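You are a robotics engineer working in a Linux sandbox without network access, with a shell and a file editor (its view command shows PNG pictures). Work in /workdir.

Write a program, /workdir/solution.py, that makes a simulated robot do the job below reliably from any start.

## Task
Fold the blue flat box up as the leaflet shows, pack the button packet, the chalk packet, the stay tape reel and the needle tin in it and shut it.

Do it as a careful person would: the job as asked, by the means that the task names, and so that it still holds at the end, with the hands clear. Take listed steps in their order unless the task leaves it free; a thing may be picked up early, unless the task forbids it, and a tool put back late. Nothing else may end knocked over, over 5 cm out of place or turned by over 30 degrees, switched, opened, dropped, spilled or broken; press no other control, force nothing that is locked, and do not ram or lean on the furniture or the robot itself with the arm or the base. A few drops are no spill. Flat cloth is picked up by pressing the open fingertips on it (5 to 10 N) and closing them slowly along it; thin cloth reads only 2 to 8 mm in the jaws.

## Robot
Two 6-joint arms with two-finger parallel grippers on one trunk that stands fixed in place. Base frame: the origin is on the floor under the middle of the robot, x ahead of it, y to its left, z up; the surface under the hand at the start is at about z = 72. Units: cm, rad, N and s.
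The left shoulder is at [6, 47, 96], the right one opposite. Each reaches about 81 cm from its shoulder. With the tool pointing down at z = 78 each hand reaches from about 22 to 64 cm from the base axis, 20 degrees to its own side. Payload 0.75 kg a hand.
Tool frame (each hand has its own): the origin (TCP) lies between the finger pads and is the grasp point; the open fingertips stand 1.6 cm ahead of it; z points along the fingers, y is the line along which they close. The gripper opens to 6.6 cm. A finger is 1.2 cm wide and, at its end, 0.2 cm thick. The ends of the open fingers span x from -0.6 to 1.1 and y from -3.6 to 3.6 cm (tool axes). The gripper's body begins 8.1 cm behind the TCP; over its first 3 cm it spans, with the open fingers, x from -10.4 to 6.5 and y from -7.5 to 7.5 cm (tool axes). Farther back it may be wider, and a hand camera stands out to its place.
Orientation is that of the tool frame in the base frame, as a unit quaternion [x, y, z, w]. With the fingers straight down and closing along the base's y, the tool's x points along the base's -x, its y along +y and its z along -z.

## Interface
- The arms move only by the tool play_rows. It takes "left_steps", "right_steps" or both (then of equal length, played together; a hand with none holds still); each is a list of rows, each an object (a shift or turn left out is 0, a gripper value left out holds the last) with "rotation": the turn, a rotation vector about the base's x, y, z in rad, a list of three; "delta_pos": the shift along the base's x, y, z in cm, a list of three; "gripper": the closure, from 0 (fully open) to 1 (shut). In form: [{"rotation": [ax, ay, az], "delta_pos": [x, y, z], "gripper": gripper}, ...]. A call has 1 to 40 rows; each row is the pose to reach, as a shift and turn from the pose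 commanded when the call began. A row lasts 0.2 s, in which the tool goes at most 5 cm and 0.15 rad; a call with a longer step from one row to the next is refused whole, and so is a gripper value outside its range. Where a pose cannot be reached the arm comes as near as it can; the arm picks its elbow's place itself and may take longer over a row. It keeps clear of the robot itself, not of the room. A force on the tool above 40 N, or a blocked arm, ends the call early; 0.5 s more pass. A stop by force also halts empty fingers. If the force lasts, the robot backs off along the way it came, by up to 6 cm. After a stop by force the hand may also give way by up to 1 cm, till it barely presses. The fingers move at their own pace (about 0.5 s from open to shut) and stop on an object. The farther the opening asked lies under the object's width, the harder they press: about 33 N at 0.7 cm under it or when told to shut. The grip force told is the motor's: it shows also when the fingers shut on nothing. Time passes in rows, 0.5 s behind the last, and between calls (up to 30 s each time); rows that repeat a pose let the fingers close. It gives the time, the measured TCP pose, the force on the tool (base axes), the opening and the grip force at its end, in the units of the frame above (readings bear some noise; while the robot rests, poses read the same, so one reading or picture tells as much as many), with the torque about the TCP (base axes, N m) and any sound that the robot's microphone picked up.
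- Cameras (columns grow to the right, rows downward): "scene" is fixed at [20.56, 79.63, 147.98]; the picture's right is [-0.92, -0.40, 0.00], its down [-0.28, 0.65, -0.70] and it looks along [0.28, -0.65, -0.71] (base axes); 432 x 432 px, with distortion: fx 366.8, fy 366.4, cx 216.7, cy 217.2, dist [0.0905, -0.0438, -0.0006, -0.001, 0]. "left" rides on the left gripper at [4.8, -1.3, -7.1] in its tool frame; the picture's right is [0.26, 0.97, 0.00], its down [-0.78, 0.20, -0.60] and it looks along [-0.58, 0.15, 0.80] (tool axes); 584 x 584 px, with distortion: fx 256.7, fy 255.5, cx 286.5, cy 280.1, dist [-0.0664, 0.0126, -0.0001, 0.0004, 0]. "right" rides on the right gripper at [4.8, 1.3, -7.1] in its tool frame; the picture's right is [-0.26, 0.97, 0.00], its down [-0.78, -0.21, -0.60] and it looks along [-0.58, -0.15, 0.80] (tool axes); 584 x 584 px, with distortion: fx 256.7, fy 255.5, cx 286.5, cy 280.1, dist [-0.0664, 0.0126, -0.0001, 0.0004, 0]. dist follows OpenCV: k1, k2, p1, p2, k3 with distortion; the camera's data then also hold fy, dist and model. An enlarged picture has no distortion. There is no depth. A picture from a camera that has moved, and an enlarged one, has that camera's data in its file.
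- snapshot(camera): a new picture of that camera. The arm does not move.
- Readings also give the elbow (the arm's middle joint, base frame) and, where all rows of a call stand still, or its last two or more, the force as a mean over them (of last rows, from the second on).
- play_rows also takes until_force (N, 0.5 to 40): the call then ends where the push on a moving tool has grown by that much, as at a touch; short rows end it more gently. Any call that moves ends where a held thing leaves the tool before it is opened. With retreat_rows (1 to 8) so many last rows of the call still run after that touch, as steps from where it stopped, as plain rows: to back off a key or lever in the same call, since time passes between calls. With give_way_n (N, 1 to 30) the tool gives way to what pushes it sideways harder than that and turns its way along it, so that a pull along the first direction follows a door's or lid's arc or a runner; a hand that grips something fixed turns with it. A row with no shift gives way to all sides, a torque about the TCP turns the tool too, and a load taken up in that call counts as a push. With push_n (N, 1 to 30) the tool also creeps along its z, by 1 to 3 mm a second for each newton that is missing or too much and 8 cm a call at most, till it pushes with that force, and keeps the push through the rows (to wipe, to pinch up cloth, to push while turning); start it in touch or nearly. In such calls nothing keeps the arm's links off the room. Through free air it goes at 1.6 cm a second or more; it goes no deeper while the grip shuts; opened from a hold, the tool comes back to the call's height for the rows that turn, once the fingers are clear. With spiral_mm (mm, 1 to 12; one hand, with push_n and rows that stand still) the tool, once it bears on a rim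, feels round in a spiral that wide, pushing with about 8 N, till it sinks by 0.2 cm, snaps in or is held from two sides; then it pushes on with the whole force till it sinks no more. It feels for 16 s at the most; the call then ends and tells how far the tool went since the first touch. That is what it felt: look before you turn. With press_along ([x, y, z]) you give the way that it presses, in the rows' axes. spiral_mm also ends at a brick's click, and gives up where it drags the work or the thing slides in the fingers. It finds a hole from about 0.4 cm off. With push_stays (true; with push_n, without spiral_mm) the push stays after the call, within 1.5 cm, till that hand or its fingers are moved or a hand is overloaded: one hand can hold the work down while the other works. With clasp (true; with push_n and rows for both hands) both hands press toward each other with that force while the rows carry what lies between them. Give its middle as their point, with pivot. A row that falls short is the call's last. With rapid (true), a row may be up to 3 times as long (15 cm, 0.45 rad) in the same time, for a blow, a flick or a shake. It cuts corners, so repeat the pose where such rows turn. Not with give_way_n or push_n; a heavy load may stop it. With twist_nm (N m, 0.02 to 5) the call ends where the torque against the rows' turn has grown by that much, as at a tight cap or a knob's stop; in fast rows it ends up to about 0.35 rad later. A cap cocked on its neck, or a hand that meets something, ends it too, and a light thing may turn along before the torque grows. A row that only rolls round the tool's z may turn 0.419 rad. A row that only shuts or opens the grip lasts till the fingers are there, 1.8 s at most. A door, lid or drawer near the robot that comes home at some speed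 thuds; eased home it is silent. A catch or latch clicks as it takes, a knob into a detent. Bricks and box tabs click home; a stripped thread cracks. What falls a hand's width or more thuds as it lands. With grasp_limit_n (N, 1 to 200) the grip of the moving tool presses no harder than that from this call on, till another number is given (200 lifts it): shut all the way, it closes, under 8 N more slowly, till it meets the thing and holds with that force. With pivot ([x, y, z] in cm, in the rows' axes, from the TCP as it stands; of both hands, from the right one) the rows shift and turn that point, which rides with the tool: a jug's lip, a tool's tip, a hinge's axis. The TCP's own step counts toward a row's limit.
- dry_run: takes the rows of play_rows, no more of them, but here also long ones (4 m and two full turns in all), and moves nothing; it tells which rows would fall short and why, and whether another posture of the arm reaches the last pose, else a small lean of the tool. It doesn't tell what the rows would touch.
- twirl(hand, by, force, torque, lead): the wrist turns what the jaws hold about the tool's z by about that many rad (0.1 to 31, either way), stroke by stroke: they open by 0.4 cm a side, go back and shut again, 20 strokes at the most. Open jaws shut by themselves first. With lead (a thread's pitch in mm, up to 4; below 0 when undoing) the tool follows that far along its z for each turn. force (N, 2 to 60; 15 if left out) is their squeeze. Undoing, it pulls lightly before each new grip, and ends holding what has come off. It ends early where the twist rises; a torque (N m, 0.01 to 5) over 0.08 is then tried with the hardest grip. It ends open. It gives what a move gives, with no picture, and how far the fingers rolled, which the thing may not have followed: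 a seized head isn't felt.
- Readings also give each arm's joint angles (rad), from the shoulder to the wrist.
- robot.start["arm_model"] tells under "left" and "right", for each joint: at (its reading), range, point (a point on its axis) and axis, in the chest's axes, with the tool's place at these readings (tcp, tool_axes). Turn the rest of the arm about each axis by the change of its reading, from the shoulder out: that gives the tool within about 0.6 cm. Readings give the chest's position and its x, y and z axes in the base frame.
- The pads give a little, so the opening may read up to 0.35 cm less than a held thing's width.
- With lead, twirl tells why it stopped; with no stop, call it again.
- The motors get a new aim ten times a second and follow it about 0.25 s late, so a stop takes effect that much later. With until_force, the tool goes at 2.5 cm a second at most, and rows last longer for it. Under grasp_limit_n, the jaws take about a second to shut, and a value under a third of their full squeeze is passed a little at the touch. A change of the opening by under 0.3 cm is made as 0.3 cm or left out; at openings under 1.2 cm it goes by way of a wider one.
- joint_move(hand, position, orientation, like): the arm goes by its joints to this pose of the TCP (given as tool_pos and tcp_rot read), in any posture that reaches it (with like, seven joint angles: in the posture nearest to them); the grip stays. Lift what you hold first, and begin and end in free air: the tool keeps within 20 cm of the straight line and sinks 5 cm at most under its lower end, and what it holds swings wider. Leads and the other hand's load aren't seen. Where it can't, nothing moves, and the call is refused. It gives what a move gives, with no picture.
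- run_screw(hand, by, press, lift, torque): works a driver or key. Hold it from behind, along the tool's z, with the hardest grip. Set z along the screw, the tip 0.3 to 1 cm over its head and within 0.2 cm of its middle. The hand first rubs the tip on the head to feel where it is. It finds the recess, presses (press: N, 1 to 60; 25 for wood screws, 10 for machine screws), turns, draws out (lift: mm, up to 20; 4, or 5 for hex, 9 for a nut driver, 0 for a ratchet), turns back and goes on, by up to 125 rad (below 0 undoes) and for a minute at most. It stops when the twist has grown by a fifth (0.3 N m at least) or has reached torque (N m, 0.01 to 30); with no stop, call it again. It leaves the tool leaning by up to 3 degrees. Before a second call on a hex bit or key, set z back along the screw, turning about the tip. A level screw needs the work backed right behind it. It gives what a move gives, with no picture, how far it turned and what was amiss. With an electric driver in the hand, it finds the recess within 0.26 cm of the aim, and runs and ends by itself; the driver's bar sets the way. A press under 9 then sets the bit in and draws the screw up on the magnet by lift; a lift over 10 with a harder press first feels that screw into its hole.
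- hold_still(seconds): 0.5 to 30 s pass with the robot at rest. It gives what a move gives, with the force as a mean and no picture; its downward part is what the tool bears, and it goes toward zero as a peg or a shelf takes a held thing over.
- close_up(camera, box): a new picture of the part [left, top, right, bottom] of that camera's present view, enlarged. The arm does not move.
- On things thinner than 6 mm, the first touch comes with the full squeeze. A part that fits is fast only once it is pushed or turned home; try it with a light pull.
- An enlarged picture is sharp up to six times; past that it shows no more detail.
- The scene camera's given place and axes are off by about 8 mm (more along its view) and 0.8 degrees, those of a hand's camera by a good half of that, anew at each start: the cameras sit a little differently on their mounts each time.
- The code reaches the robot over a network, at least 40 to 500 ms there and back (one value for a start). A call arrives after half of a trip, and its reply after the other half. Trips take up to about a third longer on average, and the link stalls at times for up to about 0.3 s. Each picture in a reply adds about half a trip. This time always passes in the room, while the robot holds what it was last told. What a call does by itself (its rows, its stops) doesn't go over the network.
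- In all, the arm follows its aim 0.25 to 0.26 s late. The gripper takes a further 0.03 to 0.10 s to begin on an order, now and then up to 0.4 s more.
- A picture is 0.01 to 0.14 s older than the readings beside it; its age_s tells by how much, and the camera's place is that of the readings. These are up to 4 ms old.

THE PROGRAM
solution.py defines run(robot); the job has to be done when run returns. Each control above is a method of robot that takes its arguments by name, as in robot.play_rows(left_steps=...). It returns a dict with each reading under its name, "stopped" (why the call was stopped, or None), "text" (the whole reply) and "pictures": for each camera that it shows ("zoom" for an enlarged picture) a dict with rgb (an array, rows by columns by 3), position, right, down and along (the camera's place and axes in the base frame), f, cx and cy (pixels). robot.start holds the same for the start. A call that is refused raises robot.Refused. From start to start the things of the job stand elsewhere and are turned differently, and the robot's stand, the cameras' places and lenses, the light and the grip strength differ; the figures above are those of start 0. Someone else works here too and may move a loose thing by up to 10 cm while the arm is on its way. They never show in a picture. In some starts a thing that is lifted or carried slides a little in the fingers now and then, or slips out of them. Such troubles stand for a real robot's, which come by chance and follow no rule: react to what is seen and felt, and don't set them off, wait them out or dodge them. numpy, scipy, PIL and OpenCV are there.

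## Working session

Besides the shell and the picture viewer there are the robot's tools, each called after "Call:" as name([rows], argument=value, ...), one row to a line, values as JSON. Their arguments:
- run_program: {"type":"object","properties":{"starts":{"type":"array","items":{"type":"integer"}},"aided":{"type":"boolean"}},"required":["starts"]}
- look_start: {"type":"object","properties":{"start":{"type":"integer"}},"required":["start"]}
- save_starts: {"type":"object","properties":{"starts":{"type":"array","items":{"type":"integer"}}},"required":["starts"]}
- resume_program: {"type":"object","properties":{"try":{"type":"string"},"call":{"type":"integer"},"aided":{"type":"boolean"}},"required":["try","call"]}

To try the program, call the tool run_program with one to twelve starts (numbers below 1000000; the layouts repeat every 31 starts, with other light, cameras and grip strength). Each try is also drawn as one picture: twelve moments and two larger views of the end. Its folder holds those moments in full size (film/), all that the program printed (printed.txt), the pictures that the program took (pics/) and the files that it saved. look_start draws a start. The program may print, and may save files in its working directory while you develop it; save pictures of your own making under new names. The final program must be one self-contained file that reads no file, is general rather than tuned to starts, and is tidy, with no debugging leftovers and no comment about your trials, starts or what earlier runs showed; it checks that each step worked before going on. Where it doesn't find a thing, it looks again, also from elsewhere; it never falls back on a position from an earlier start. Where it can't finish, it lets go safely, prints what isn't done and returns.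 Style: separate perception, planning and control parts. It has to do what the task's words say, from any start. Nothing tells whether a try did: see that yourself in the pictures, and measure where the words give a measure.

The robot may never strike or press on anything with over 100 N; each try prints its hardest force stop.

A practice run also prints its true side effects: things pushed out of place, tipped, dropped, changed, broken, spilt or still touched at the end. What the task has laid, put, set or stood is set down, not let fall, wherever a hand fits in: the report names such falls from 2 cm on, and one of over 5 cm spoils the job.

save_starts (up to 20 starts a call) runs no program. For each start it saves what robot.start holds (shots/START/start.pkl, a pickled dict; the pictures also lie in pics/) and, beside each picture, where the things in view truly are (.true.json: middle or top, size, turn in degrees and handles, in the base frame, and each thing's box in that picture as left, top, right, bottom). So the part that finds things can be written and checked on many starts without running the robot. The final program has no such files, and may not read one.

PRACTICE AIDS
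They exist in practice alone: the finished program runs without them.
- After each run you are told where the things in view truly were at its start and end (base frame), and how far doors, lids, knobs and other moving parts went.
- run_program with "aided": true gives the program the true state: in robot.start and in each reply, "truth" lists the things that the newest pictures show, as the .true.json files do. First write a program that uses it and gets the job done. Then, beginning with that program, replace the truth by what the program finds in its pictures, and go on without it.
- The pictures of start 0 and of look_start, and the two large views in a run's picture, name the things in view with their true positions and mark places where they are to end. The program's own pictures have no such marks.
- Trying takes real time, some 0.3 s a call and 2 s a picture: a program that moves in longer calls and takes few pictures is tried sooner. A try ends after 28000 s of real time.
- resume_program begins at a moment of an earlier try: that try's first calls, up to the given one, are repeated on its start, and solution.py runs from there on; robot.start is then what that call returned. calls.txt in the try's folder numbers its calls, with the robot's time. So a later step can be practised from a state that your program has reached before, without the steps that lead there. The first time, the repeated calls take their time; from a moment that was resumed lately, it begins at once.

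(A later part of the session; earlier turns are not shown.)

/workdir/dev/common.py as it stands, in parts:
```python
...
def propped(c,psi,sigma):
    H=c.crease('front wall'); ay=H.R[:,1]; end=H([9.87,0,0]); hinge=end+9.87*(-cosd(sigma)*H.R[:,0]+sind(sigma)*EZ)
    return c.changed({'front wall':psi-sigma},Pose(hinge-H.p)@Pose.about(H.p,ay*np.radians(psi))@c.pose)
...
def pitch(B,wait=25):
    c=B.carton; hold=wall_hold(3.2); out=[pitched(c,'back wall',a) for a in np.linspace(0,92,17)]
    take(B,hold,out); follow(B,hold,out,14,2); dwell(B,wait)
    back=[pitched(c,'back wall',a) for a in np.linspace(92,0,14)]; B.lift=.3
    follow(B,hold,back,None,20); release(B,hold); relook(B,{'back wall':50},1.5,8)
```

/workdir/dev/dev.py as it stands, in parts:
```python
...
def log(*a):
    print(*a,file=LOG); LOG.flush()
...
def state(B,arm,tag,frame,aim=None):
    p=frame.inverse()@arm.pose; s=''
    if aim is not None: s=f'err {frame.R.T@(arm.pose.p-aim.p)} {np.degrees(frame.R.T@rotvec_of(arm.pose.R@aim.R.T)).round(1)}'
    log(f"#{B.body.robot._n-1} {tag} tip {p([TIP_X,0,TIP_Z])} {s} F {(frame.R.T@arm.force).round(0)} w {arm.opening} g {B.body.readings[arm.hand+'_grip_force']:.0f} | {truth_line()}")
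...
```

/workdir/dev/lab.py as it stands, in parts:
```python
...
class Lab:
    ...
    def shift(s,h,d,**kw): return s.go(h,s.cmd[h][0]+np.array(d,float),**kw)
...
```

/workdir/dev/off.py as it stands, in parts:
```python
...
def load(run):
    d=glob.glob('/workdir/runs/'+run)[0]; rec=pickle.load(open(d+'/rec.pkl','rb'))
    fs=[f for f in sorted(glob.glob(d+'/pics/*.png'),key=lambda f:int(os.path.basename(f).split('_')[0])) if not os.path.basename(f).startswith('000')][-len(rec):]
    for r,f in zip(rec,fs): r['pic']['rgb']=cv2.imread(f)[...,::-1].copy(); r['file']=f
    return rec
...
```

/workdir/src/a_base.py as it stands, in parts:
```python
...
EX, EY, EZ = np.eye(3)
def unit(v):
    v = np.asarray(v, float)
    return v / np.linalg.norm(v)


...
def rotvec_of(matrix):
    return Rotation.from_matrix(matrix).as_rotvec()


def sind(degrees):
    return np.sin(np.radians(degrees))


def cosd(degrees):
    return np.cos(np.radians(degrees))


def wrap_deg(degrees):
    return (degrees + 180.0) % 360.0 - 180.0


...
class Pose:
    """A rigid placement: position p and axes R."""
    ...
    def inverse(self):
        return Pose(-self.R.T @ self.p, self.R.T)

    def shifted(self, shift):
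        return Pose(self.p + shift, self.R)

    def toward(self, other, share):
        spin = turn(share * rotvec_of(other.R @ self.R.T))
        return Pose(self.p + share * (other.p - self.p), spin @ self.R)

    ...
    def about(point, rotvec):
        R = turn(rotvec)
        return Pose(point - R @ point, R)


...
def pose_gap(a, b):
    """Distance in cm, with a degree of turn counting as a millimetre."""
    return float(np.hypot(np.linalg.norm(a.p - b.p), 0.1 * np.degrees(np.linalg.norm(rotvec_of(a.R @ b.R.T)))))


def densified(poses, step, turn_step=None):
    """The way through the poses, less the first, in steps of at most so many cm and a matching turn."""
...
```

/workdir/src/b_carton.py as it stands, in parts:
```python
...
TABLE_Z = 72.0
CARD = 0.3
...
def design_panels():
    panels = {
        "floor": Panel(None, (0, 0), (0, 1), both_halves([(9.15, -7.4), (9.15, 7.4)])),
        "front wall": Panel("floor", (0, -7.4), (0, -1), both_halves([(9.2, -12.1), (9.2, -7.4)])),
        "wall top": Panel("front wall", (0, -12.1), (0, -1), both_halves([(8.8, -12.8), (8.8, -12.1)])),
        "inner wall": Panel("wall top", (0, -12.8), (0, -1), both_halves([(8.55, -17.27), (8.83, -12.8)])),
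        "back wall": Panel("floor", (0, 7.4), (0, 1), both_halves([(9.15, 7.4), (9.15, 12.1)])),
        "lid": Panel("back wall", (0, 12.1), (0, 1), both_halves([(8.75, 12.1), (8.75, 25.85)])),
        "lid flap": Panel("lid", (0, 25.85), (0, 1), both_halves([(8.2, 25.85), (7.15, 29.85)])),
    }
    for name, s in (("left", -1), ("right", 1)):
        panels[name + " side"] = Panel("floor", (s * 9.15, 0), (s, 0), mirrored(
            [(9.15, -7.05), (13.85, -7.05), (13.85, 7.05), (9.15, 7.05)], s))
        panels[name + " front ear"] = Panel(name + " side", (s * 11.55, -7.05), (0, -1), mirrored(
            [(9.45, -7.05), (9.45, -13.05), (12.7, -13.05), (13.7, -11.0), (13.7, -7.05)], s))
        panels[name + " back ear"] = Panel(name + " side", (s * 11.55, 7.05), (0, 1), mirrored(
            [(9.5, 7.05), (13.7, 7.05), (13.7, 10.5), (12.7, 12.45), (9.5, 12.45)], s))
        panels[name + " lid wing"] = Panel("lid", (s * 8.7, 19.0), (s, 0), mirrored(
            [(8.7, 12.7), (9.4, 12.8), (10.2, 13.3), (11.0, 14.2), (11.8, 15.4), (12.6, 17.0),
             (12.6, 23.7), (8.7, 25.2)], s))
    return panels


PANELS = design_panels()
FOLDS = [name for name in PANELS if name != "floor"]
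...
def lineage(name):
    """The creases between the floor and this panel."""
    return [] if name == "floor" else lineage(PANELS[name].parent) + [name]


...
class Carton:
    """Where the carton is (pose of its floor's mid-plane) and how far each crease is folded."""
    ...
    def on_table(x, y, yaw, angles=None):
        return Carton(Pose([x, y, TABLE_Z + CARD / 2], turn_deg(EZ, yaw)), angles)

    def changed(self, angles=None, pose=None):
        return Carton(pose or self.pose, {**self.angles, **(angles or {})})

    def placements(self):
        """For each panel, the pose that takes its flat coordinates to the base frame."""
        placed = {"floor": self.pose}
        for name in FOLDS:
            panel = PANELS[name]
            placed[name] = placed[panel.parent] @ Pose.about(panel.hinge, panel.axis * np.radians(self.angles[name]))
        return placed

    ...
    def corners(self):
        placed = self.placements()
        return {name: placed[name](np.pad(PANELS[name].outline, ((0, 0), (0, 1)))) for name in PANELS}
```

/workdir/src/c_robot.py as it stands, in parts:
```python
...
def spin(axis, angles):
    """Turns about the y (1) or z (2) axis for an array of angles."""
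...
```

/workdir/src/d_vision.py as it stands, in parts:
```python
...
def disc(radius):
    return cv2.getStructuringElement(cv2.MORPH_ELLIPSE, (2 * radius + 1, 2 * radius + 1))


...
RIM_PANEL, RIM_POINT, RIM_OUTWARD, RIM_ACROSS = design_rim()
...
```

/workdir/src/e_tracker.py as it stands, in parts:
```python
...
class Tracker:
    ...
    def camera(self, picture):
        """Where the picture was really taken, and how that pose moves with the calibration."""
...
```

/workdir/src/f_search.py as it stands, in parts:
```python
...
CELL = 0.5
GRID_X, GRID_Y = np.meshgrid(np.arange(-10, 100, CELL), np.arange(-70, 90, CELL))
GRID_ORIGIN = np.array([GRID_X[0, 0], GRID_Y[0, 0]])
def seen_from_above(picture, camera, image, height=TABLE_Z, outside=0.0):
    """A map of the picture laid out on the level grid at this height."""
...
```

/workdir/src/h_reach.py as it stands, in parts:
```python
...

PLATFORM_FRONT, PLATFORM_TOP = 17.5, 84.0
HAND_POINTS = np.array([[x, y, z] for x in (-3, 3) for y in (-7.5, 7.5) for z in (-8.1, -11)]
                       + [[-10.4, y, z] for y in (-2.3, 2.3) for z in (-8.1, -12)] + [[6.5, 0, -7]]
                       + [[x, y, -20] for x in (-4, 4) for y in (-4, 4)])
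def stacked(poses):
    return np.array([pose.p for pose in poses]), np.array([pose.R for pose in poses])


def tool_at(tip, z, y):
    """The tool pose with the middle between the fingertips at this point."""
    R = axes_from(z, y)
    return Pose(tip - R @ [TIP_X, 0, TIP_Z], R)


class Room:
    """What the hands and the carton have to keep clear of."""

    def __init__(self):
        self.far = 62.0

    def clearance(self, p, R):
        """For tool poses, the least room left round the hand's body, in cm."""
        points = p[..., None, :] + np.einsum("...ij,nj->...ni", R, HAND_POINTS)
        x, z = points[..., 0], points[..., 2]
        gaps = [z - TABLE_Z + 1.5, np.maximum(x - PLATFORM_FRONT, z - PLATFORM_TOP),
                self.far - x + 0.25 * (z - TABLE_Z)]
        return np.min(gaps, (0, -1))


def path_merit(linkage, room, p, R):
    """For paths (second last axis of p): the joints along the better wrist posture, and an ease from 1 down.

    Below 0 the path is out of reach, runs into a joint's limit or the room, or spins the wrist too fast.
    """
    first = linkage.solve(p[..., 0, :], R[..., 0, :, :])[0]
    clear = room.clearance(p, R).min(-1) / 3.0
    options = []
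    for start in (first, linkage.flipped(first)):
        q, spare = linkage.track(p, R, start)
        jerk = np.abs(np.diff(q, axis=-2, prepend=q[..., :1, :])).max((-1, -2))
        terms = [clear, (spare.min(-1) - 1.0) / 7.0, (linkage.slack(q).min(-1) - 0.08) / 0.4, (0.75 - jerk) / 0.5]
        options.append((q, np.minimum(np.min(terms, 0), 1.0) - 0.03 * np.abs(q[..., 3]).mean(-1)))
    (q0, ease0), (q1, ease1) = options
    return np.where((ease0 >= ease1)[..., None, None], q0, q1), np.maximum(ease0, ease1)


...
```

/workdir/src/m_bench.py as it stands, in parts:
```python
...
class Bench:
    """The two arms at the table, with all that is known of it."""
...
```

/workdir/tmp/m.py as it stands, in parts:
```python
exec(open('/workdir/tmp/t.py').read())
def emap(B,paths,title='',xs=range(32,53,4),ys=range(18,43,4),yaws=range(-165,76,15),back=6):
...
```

View /workdir/tmp/s.png

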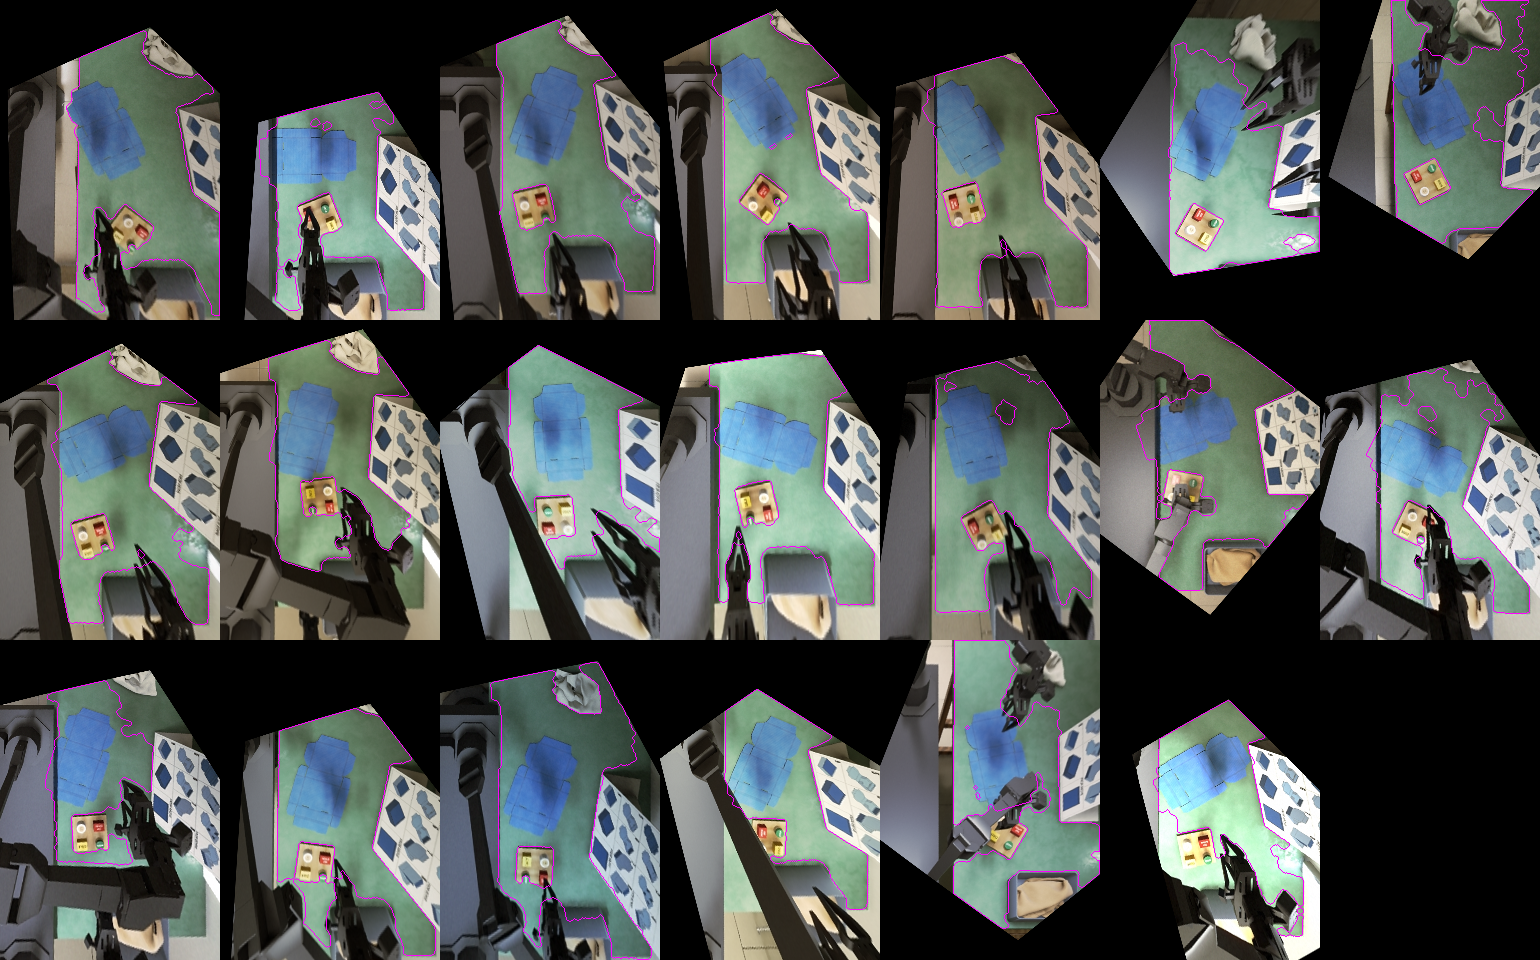

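```bash
cd /workdir && cp -r src tmp/src_old && cp dev/common.py dev/common_old.py && cat > src/g_table.py <<'E'


# ---------------------------------------------------------------- perception: the free table

def tints(rgb):
    """Colour without brightness: green against red, and yellow against blue."""
    red, green, blue = np.log(np.moveaxis(np.float32(rgb), -1, 0) + 8)
    return np.stack([green - red, (red + green) / 2 - blue], -1)


def covered_cells(outlines):
    mask = np.zeros(GRID_X.shape, np.uint8)
    for outline in outlines:
        cv2.fillConvexPoly(mask, cv2.convexHull(np.int32((outline[:, :2] - GRID_ORIGIN) / CELL * 16)), 1, shift=4)
    return mask


def bare_table(tracker, pictures):
    """The grid cells at which some picture shows the green that the table has round the carton."""
    under = covered_cells(tracker.carton.corners().values())
    around = cv2.dilate(under, disc(14)) > cv2.dilate(under, disc(3))
    bare = np.zeros(GRID_X.shape, bool)
    for picture in pictures:
        tint = seen_from_above(picture, tracker.camera(picture)[0], tints(picture.smooth))
        greenish = around & (tint[..., 0] > 0.12)
        if greenish.sum() > 100:
            table = np.median(tint[greenish], 0)
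            along, across = tint @ unit(table), tint @ unit([-table[1], table[0]])
            bare |= (along > 0.35 * np.linalg.norm(table)) & (np.abs(across) < 0.6 * along)
    return cv2.morphologyEx(cv2.morphologyEx(np.uint8(bare), cv2.MORPH_CLOSE, disc(1)), cv2.MORPH_OPEN, disc(3))
E
python3 - <<'E'
s=open('src/h_reach.py').read()
a=s.index('class Room:'); b=s.index('def path_merit')
s=s[:a]+'''def map_values(grid, points):
    cells = np.int32((points[..., :2] - GRID_ORIGIN) / CELL + 0.5)
    return grid[np.clip(cells[..., 1], 0, len(grid) - 1), np.clip(cells[..., 0], 0, grid.shape[1] - 1)]


class Room:
    """What the hands and the carton have to keep clear of."""

    UNKNOWN_HEIGHT = 10.0

    def __init__(self):
        self.edge, self.far = PLATFORM_FRONT, 62.0
        self.free = np.zeros(GRID_X.shape, np.uint8)
        self.space = np.zeros(GRID_X.shape, np.float32)
        self.heights = np.zeros(GRID_X.shape, np.float32)

    def learn(self, bare, carton):
        """Take in the bare table: its near edge, the leaflet's foot, and where things may stand."""
        under = cv2.dilate(covered_cells(carton.corners().values()), disc(3))
        labels = cv2.connectedComponents(bare | under | self.free)[1]
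        self.free = np.uint8(labels == np.median(labels[under > 0]))
        rows = (bare & self.free)[np.abs(GRID_Y[:, 0] - 20) < 35] > 0
        self.edge = float(np.percentile(GRID_X[0, rows[rows.any(1)].argmax(1)], 20))
        self.free[GRID_X < self.edge + 2] = 1
        blocked = (self.free == 0) & (GRID_X > 55) & (np.abs(GRID_Y - 25) < 15)
        self.far = float(GRID_X[blocked].min(initial=75.0))
        self.space = cv2.distanceTransform(self.free, cv2.DIST_L2, 5) * CELL
        self.heights = np.float32(self.space < 1.0) * self.UNKNOWN_HEIGHT

    def lower(self, outline, height):
        """Note that nothing within this outline stands higher."""
        cells = covered_cells([outline]) > 0
        self.heights[cells] = np.minimum(self.heights[cells], height)

    def clearance(self, p, R):
        """For tool poses, the least room left round the hand's body, in cm."""
        points = p[..., None, :] + np.einsum("...ij,nj->...ni", R, HAND_POINTS)
        x, y, z = np.moveaxis(points - TABLE_Z * EZ, -1, 0)
        gaps = [z + 1.5 - map_values(self.heights, points), np.maximum(x - PLATFORM_FRONT, z - PLATFORM_HEIGHT),
                np.maximum(self.far - x + 0.25 * z, -15 - y)]
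        return np.min(gaps, (0, -1))

    def berth(self, points):
        """For sets of the carton's points, the least room left round them, in cm."""
        return np.minimum(map_values(self.space, points), points[..., 0] - PLATFORM_FRONT).min(-1)


'''+s[b:]
s=s.replace("PLATFORM_FRONT, PLATFORM_TOP = 17.5, 84.0","PLATFORM_FRONT, PLATFORM_HEIGHT = 17.5, 12.0")
open('src/h_reach.py','w').write(s)
E
cat > src/i_sites.py <<'E'


# ---------------------------------------------------------------- planning: ways to move, and sites for the carton

HAND_BOXES = np.array([[(-3.0, -7.5, -11.0), (3.0, 7.5, -8.1)], [(-10.4, -2.3, -12.0), (0.0, 2.3, -8.1)],
                       [(3.5, -3.0, -9.0), (6.5, 3.0, -6.0)], [(-4.0, -4.0, -22.0), (4.0, 4.0, -11.0)]])


def rim_points(carton, every=3):
    placed = list(carton.placements().values())
    R, p = np.array([pose.R for pose in placed]), np.array([pose.p for pose in placed])
    return np.einsum("nij,nj->ni", R[RIM_PANEL[::every]], RIM_POINT[::every]) + p[RIM_PANEL[::every]]


def hand_gap(pose, points):
    """How near the hand's body comes to any of the points."""
    local = pose.inverse()(points)[:, None]
    return np.maximum(HAND_BOXES[:, 0] - local, local - HAND_BOXES[:, 1]).max(-1).min()


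def ceiling(carton):
    """The height at which the fingers pass over the carton and the small things on the table."""
    return max(TABLE_Z + 9, rim_points(carton)[:, 2].max() + 4.5)


class Way:
    """One way to make a move: the tool's poses, led in from above, and the carton's state at each."""

    def __init__(self, poses, states, lead=5.0, **details):
        self.poses, self.states = poses, states
        self.hover = poses[0].shifted(-lead * poses[0].R[:, 2])
        self.top = self.hover.shifted(EZ * max(0.0, ceiling(states[0]) - self.hover.p[2]))
        self.__dict__.update(details)

    def fits(self):
        """Whether the hand's body keeps off the carton."""
        pairs = list(zip([self.hover] + self.poses, self.states[:1] + self.states))
        return min(hand_gap(pose, rim_points(state)) for pose, state in pairs[::2] + pairs[-1:]) > 0.2

    def outline(self):
        states = self.states[::max(1, len(self.states) // 5)] + self.states[-1:]
        points = np.vstack([rim_points(state, 5) for state in states])
        return points[np.unique(np.round(points[:, :2] / 2), axis=0, return_index=True)[1]]

    def merit(self, linkage, room, shifts=np.zeros((1, 3)), turns=np.eye(3)[None]):
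        """The joints along the way and its ease, for the carton as it lies or moved by each turn and shift."""
        p, R = stacked(densified([self.top, self.top, self.hover, *self.poses], 2.0))
        return path_merit(linkage, room, np.einsum("gij,nj->gni", turns, p) + shifts[:, None], turns[:, None] @ R)


def easiest(ways, linkage, room, start):
    """Index, first posture and ease of the best of the ways, for an arm in the start posture."""
    rated = [(index, *way.merit(linkage, room)) for index, way in enumerate(ways) if way.fits()]
    if not rated:
        return None, None, -1.0
    index, q, ease = max(rated, key=lambda r: r[2][0] - 0.02 * np.abs(r[1][0, 0] - start).sum())
    return index, q[0, 0], float(ease[0])


class Sites:
    """Places on the table where the carton could lie, and how well each suits some moves."""

    GRID = np.array([(x, y, yaw) for x in range(24, 57, 2) for y in range(4, 47, 3) for yaw in range(-180, 180, 9)])

    def __init__(self, carton, room, grid=GRID):
        self.carton, self.room = carton, room
        self.turns = spin(2, np.radians(grid[:, 2] - carton.pose.yaw))
        self.shifts = np.c_[grid[:, :2], np.full(len(grid), carton.pose.p[2])] - self.turns @ carton.pose.p
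        self.keep(room.berth(self.moved(rim_points(carton, 5))) > 2.0)
        self.keep(self.moved(carton.pose.p[None])[:, 0, 0] > room.edge + 4)

    def moved(self, points):
        return np.einsum("gij,nj->gni", self.turns, points) + self.shifts[:, None]

    def keep(self, chosen):
        self.turns, self.shifts = self.turns[chosen], self.shifts[chosen]

    def ease(self, ways, linkage):
        """At each site, the ease of the best of the ways."""
        best = np.full(len(self.shifts), -1.0)
        for way in filter(Way.fits, ways):
            roomy = np.minimum((self.room.berth(self.moved(way.outline())) - 1.0) / 4,
                               (self.moved(stacked(way.poses)[0])[..., 0].min(1) - self.room.edge - 3) / 4)
            open_ = np.flatnonzero(roomy > np.maximum(best, 0))
            if len(open_):
                ease = way.merit(linkage, self.room, self.shifts[open_], self.turns[open_])[1]
                best[open_] = np.maximum(best[open_], np.minimum(ease, roomy[open_]))
        return best

    def ranked(self, merits, count):
        """The carton's poses at the best sites, a short carry counting for a little."""
        poses = [Pose(shift, R) @ self.carton.pose for shift, R in zip(self.shifts, self.turns)]
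        scores = merits - 0.004 * np.array([pose_gap(pose, self.carton.pose) for pose in poses])
        return [poses[index] for index in np.argsort(-scores)[:count] if merits[index] > 0]
E
cat > src/j_moves.py <<'E'


# ---------------------------------------------------------------- planning: the folding moves

FLIPS = (1, -1)
LOWEST_PINCH = 43.0
PRY_INSET = 0.6


def rest_after(peak, held=False):
    """The angle to which a crease springs back; it keeps more of a fold that is held for a while."""
    return max(0.0, (0.66 if held else 0.57) * (peak - 13))


def morph(*cartons, step=6.0):
    """States that lead through the given ones, at most so many degrees apart."""
    states = [cartons[0]]
    for a, b in zip(cartons, cartons[1:]):
        change = max([abs(a.angles[name] - b.angles[name]) for name in FOLDS] + [6 * pose_gap(a.pose, b.pose)])
        for share in np.linspace(0, 1, int(change / step) + 2)[1:]:
            angles = {name: a.angles[name] + share * (b.angles[name] - a.angles[name]) for name in FOLDS}
            states.append(Carton(a.pose.toward(b.pose, share), angles))
    return states


class Hold:
    """A pinch on a panel: the point of its rim, the way in from there, how deep, and any extra thickness."""

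    def __init__(self, panel, rim, inward, depth, thickness=0.0):
        self.panel, self.depth, self.thickness = panel, depth, thickness
        self.rim, self.inward = np.array([*rim, thickness / 2]), unit([*inward, 0.0])

    def pose(self, carton, flip):
        return carton.placements()[self.panel] @ tool_at(self.rim + self.depth * self.inward, self.inward, flip * EZ)

    def point(self, carton):
        return carton.placements()[self.panel](self.rim)


def end_hold(name, depth):
    panel = PANELS[name]
    return Hold(name, (panel.hinge + panel.length * panel.out)[:2], -panel.out[:2], depth)


def ear_hold(name):
    panel = PANELS[name]
    side = np.sign(panel.hinge[0])
    return Hold(name, (side * 13.7, panel.hinge[1] + 3.4 * panel.out[1]), (-side, 0), 2.0)


def wall_hold(depth):
    return Hold("front wall", (0, -12.1), (0, 1), depth, thickness=0.7)


class Leg:
    """A stretch of a pinched move: its states, the force to bear down with, and a press and a pause at its end."""

    def __init__(self, states, bear=None, lift=None, stage=5, press=None, pause=0.0):
        self.states, self.bear, self.lift, self.stage, self.press, self.pause = states, bear, lift, stage, press, pause


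def pinch_way(carton, hold, flip, legs, beyond=(), **details):
    """Pinch the panel and lead it along the legs; one that lies lower than they begin is scooped up first."""
    states = [state for leg in legs for state in leg.states]
    first = hold.pose(states[0], flip)
    slant = np.linalg.norm(rotvec_of(first.R @ hold.pose(carton, flip).R.T))
    scoop = hold.depth * np.tan(slant) if slant > 0.1 else 0.0
    opening = 2.0 + hold.thickness + scoop
    aside = flip * first.R[:, 1] * (opening / 2 - 0.65 if scoop else 0.0)
    entry = first.shifted(hold.point(carton) - hold.point(states[0]) + aside)
    poses = [entry] + [hold.pose(state, flip) for state in states] + [pose for pose, _ in beyond]
    return Way(poses, [carton] + states + [state for _, state in beyond], hold.depth + 3, hold=hold, flip=flip,
               legs=legs, opening=opening, scoops=scoop > 0, outcome=states[-1], **details)


def pry_pose(crease, lean, opening, flip, lift=0.0):
    """One fingertip stands on the parent panel by the crease, the other by the rim of the panel to be raised."""
    across, up = np.array([cosd(lean), 0, sind(lean)]), np.array([-sind(lean), 0, cosd(lean)])
    return crease @ tool_at(np.array([-PRY_INSET, 0, CARD / 2 + lift]) + across * opening / 2, -up, flip * across)


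def pry_ways(carton, name):
    crease, angle = carton.crease(name), carton.angles[name]
    opening = PRY_INSET + PANELS[name].length * cosd(angle)
    leans = np.linspace(-np.degrees(CARD / opening), 38, 5)
    return [Way([pry_pose(crease, lean, opening, flip) for lean in leans],
                [carton.changed({name: angle + lean}) for lean in leans], flip=flip, opening=opening, leans=leans)
            for flip in FLIPS]


def bend_ways(carton, name, peak, pause=0.0):
    """Pinch a panel at its far rim and fold it to the peak, the table taking the load."""
    angle = carton.angles[name]
    hold = end_hold(name, PANELS[name].length - 1.4 if angle > 36 else 1.4)
    top = carton.changed({name: peak})
    rest = carton.changed({name: max(angle, rest_after(peak, pause > 0), LOWEST_PINCH)})
    legs = [Leg(morph(carton.changed({name: max(angle, LOWEST_PINCH)}), top), bear=6, pause=pause),
            Leg(morph(top, rest), bear=5, stage=20)]
    return [pinch_way(carton, hold, flip, legs) for flip in FLIPS]


def ear_ways(carton, name, peak=156.0):
    """Twist an ear in; its side is leant out meanwhile, so that the carton digs in rather than turns along."""
    side, angle = PANELS[name].parent, carton.angles[name]
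    leant = carton.changed({side: 66.0, name: angle + 15})
    top = leant.changed({name: peak})
    legs = [Leg(morph(carton, leant, top), bear=6, pause=15.0),
            Leg(morph(top, carton.changed({name: rest_after(peak - 10, True)})), bear=4, stage=20)]
    return [pinch_way(carton, ear_hold(name), flip, legs) for flip in FLIPS]


def pitched(carton, wall, angle):
    """The tray tipped over a wall's crease, with that wall flat on the table."""
    crease = carton.crease(wall)
    return carton.changed({wall: angle}, Pose.about(crease.p, crease.R[:, 1] * np.radians(angle)) @ carton.pose)


def propped(carton, pitch, slope):
    """The tray tipped forward and raised, standing on the far end of its sloping front flaps."""
    crease = carton.crease("front wall")
    length = sum(PANELS[name].length for name in lineage("inner wall"))
    hinge = crease([length * (1 - cosd(slope)), 0, length * sind(slope)])
    tipped = Pose(hinge - crease.p) @ Pose.about(crease.p, crease.R[:, 1] * np.radians(pitch))
    return carton.changed({"front wall": pitch - slope}, tipped @ carton.pose)


def front_wall_ways(carton, peak=88.0):
    """Hold a side, stand the tray on the end of its front flaps and press it down, which folds the front wall up."""
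    angle = carton.angles["front wall"]
    rise = [propped(carton, *key) for key in np.linspace((0, -angle), (45 + angle, 45), 9)]
    keys = np.vstack([np.linspace((45 + angle, 45), (peak - 6, 32), 8), np.linspace((peak - 6, 32), (peak, 0), 7)[1:]])
    rest = rest_after(peak + 4, True)
    back = [pitched(carton, "front wall", pitch) for pitch in np.linspace(peak, rest, 5)]
    legs = [Leg(rise, stage=8), Leg([propped(carton, *key) for key in keys], stage=3, press=18, pause=10.0),
            Leg(back + [state.changed({"front wall": rest}) for state in (
                pitched(carton, "front wall", pitch) for pitch in np.linspace(rest, 0, 8)[1:])], lift=0.3, stage=20)]
    ways = []
    for name, side in (("left side", -1), ("right side", 1)):
        for slant in (35, 45):
            inward, depth = np.array([-side * cosd(slant), -sind(slant)]), 2.0 / cosd(slant)
            hold = Hold(name, np.array([side * 11.85, -5.9]) - depth * inward, inward, depth)
            ways += [pinch_way(carton, hold, flip, legs) for flip in FLIPS]
    return ways


def back_wall_ways(carton, peak=92.0):
    """Hold the double wall and tip the tray up over the back wall, which stays on the table."""
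    rest = rest_after(peak, True)
    rise = [pitched(carton, "back wall", pitch).changed({"back wall": max(pitch, carton.angles["back wall"])})
            for pitch in np.linspace(0, peak, 17)]
    back = [pitched(carton, "back wall", pitch).changed({"back wall": max(pitch, rest)})
            for pitch in np.linspace(peak, 0, 14)]
    legs = [Leg(rise[:4], stage=3), Leg(rise[3:], bear=14, stage=2, pause=25.0), Leg(back, lift=0.3, stage=20)]
    return [pinch_way(carton, wall_hold(3.2), flip, legs) for flip in FLIPS]


def fork_pose(crease, flip, finger, point, elevation, opening):
    """The outer (1) or inner (-1) fingertip is at the point (outward, up) of a section across the crease."""
    across = np.array([sind(elevation), 0, cosd(elevation)])
    middle = np.array([point[0], 0, point[1]]) - finger * across * opening / 2
    return crease @ tool_at(middle, [cosd(elevation), 0, -sind(elevation)], -flip * across)


def rolled_front(carton, total):
    """The upright front wall with its inner wall turned so far from lying flat."""
    top = np.interp(total, [90, 160, 200, 240, 270], [0, 35, 55, 75, 90])
    return carton.changed({"front wall": 90.0, "wall top": top, "inner wall": total - 90 - top})


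def on_inner_wall(total, out):
    """The point (outward, up) on the rolled inner wall's upper face, so far from its crease."""
    carton = rolled_front(Carton(Pose()), total)
    point = carton.placements()["inner wall"](PANELS["inner wall"].hinge + [0, -out, -CARD / 2])
    return carton.crease("front wall").inverse()(point)[[0, 2]]


# The pinch is eased into a push: finger at work, turn of the inner wall, place on it, tool's elevation, opening.
ROLL_KEYS = [(1, 163, 2.9, 17, 0.3), (1, 181, 2.9, 20, 1.6), (1, 185, 2.9, 45, 2.2), (1, 187, 2.9, 70, 2.3),
             (1, 190, 2.9, 97, 2.3), (1, 190, 2.9, 97, 0.0), (-1, 190, 3.1, 72, 0.0), (-1, 190, 3.1, 72, 2.6),
             (-1, 192, 3.1, 76, 5.4), (-1, 213, 3.1, 85, 4.4), (-1, 235, 3.1, 90, 2.9), (-1, 255, 3.4, 90, 1.8)]


def roll_ways(carton):
    """Pinch the inner wall, lead it over the ears, then push it down with one finger while the other backs the wall."""
    def front(wall, fold):
        names = lineage("inner wall")
        return carton.changed({name: max(carton.angles[name], to) for name, to in zip(names, (wall, fold, fold))})

    crease, over = carton.crease("front wall"), rolled_front(carton, ROLL_KEYS[0][1])
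    legs = [Leg(morph(carton, front(66, 18)), lift=0.0, stage=8, press=9),
            Leg(morph(front(66, 18), front(86, 26), over), stage=3, press=14)]
    ways = []
    for flip in FLIPS:
        keys = [(finger, on_inner_wall(total, out), elevation, opening)
                for finger, total, out, elevation, opening in ROLL_KEYS]
        beyond = [(fork_pose(crease, flip, *key), rolled_front(carton, row[1])) for key, row in zip(keys, ROLL_KEYS)]
        ways.append(pinch_way(carton, end_hold("inner wall", 1.6), flip, legs, beyond, keys=keys))
    return ways


def squeeze_ways(carton):
    """Straddle the double wall low down."""
    crease = carton.crease("front wall")
    return [Way([fork_pose(crease, flip, 1, (CARD / 2, 0.8), 90, 1.0)], [carton], 6.5, flip=flip) for flip in FLIPS]


def wall_top_ways(carton):
    """Stand both fingertips on the top of the double wall."""
    crease = carton.crease("front wall")
    return [Way([crease @ tool_at(np.array([-0.55, 0, 5.5]), -EZ, flip * EY)], [carton], 4.0) for flip in FLIPS]


def carry_ways(carton, goal, room):
    """Slide the carton to the goal by the double wall or a side, turning it either way, where there is room."""
    middle = carton.pose.inverse()(rim_points(carton).mean(0)) * [1, 1, 0]
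    start, end = carton.pose(middle), goal(middle)
    shortest = wrap_deg(goal.yaw - carton.pose.yaw)
    least = min(1.0, room.berth(rim_points(carton)) - 0.3)
    sides = [name for name in ("left side", "right side") if carton.angles[name] > 18]
    holds = [end_hold(name, 2.5 if carton.angles[name] > 36 else 1.4) for name in sides]
    if carton.angles["wall top"] + carton.angles["inner wall"] > 165:
        holds = [wall_hold(2.5)] + holds
    ways = []
    for yaw in (shortest, shortest - 360 * np.sign(shortest)):
        shares = np.linspace(0, 1, int(max(abs(yaw) / 6, np.linalg.norm(end - start) / 1.5)) + 2)
        poses = [Pose(share * (end - start)) @ Pose.about(start, EZ * np.radians(share * yaw)) @ carton.pose
                 for share in shares]
        if abs(yaw) > 250 or min(room.berth(rim_points(carton.changed(pose=pose))) for pose in poses) < least:
            continue
        for hold in holds:
            angle = carton.angles[hold.panel]
            low, upright = {hold.panel: max(angle, LOWEST_PINCH)}, {hold.panel: angle if angle > 62 else 85.0}
            legs = [Leg(morph(carton.changed(low), carton.changed(upright)), stage=20),
                    Leg([carton.changed(upright, pose) for pose in poses], lift=0.3, stage=40),
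                    Leg(morph(carton.changed(upright, goal), carton.changed(low, goal)), lift=0.15, stage=20)]
            ways += [pinch_way(carton, hold, flip, legs) for flip in FLIPS]
    return ways
E
sed -i 's/Panel("lid", (s \* 8.7, 19.0)/Panel("lid", (s * 8.7, 20.3)/' src/b_carton.py
cat > tmp/t.py <<'E'
import pickle,glob,sys,types,json,time
exec(''.join(open(f).read() for f in sorted(glob.glob('/workdir/src/*.py'))))
np.set_printoptions(precision=2,suppress=True,linewidth=190)
def bench(run,name):
    r=(str(run).split('s')+['*'])[:2]
    d=pickle.load(open(glob.glob(f'/workdir/runs/{int(r[0]):03d}_start{r[1]}/ck_{name}_*.pkl')[0],'rb')); B=Bench(types.SimpleNamespace(start=d['start']))
    B.body.readings.update(d['readings']); t=B.tracker; t.errors=d['errors']; t.cov=d['cov']; t.carton=Carton(Pose(*d['carton'][0]),d['carton'][1]); B.room.__dict__.update(d['room']); B.extra=d['extra']; return B
def shot(s):
    st=pickle.load(open(f'/workdir/shots/{s}/start.pkl','rb')); B=Bench(types.SimpleNamespace(start=st)); T={}
    for f in glob.glob(f'/workdir/shots/{s}/pics/*.true.json'):
        d=json.load(open(f)); d=d if isinstance(d,list) else d.get('things',d)
        for t in d: T[t['name']]=t
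    b=T['blue flat box']; B.tracker.carton=Carton.on_table(*b['centre'][:2],b['yaw']); B.T=T
    B.room.learn(bare_table(B.tracker,[B.first['scene']]),B.carton); return B
E
cat > tmp/v.py <<'E'
exec(open('/workdir/tmp/t.py').read())
for s in range(20):
    B=shot(s); c=B.carton; B.room.heights[:]=np.minimum(B.room.heights,3); o=[]
    for n in('left side','right side'):
        E=lambda ws:easiest(ws,B.left.linkage,B.room,B.left.joints)[2]; c2=c.changed({n:22})
        o.append(f"pry {E(pry_ways(c,n)):5.2f} bend {E(bend_ways(c2,n,88)):5.2f} tipx {c.crease(n)([5,0,0])[0]-B.room.edge:3.0f}")
    print(s,c.pose.p[:2],round(c.pose.yaw),'edge',B.room.edge,'far',B.room.far,o)
E
python3 tmp/v.py
```

```text
0 [44.5 19.8] 26 edge 29.0 far 60.5 ['pry  0.71 bend -0.29 tipx   3', 'pry -0.14 bend -3.99 tipx  28']
1 [29.  11.5] -90 edge 16.700000000000003 far 69.0 ['pry  0.95 bend  0.31 tipx  12', 'pry  0.52 bend -1.59 tipx  12']
2 [41.7 26.8] -20 edge 20.0 far 68.5 ['pry  1.00 bend -1.53 tipx   8', 'pry -0.94 bend -1.77 tipx  35']
3 [40.1 34.4] 31 edge 21.0 far 64.0 ['pry  0.99 bend -1.42 tipx   7', 'pry  0.88 bend -0.98 tipx  31']
4 [34.9 21. ] 29 edge 17.5 far 67.5 ['pry -0.28 bend -2.36 tipx   5', 'pry  0.99 bend  0.03 tipx  30']
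5 [42.1 18.7] -25 edge 24.5 far 63.0 ['pry  0.73 bend -1.17 tipx   5', 'pry -0.01 bend -2.44 tipx  30']
6 [49.8 35.4] 25 edge 26.5 far 75.0 ['pry  0.80 bend  0.71 tipx  10', 'pry  0.31 bend -1.78 tipx  36']
7 [35.7 26.9] -66 edge 19.5 far 61.0 ['pry  0.99 bend  0.48 tipx  10', 'pry  0.49 bend -0.91 tipx  22']
8 [31.6 27.9] -14 edge 17.5 far 64.5 ['pry -0.87 bend -3.20 tipx   0', 'pry -0.06 bend -0.83 tipx  28']
9 [50.  28.4] 4 edge 24.0 far 61.0 ['pry  0.63 bend  0.54 tipx  12', 'pry -2.01 bend -6.31 tipx  40']
10 [35.7 34.3] -107 edge 19.5 far 55.5 ['pry  0.99 bend  0.95 tipx  20', 'pry  0.99 bend  0.74 tipx  12']
11 [39.1 25.9] 14 edge 17.5 far 55.5 ['pry  0.67 bend -1.94 tipx   8', 'pry -0.25 bend -4.42 tipx  35']
12 [27.1 32.9] -71 edge 18.5 far 68.5 ['pry -0.04 bend -0.94 tipx   4', 'pry  0.18 bend  0.34 tipx  13']
13 [32.7 22.6] -115 edge 19.5 far 66.0 ['pry  0.99 bend  0.98 tipx  19', 'pry  0.99 bend  0.07 tipx   7']
14 [28.9 27. ] -19 edge 17.0 far 55.5 ['pry -0.87 bend -3.20 tipx  -1', 'pry -0.23 bend -0.84 tipx  25']
15 [39.3 12.4] -16 edge 18.5 far 72.0 ['pry  0.61 bend -1.88 tipx   7', 'pry -0.17 bend -2.43 tipx  34']
16 [37.5 11.4] -20 edge 19.0 far 69.5 ['pry  0.27 bend -2.20 tipx   5', 'pry -0.10 bend -2.40 tipx  32']
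17 [41.4 20.6] -23 edge 22.0 far 64.5 ['pry  0.83 bend -1.51 tipx   6', 'pry -0.26 bend -2.18 tipx  32']
18 [51.3 21.5] 12 edge 26.5 far 67.5 ['pry  0.34 bend  0.71 tipx  11', 'pry -0.68 bend -4.54 tipx  39']
19 [36.4 19.9] -59 edge 19.5 far 63.0 ['pry  1.00 bend -0.21 tipx  10', 'pry -0.02 bend -1.66 tipx  24']
```

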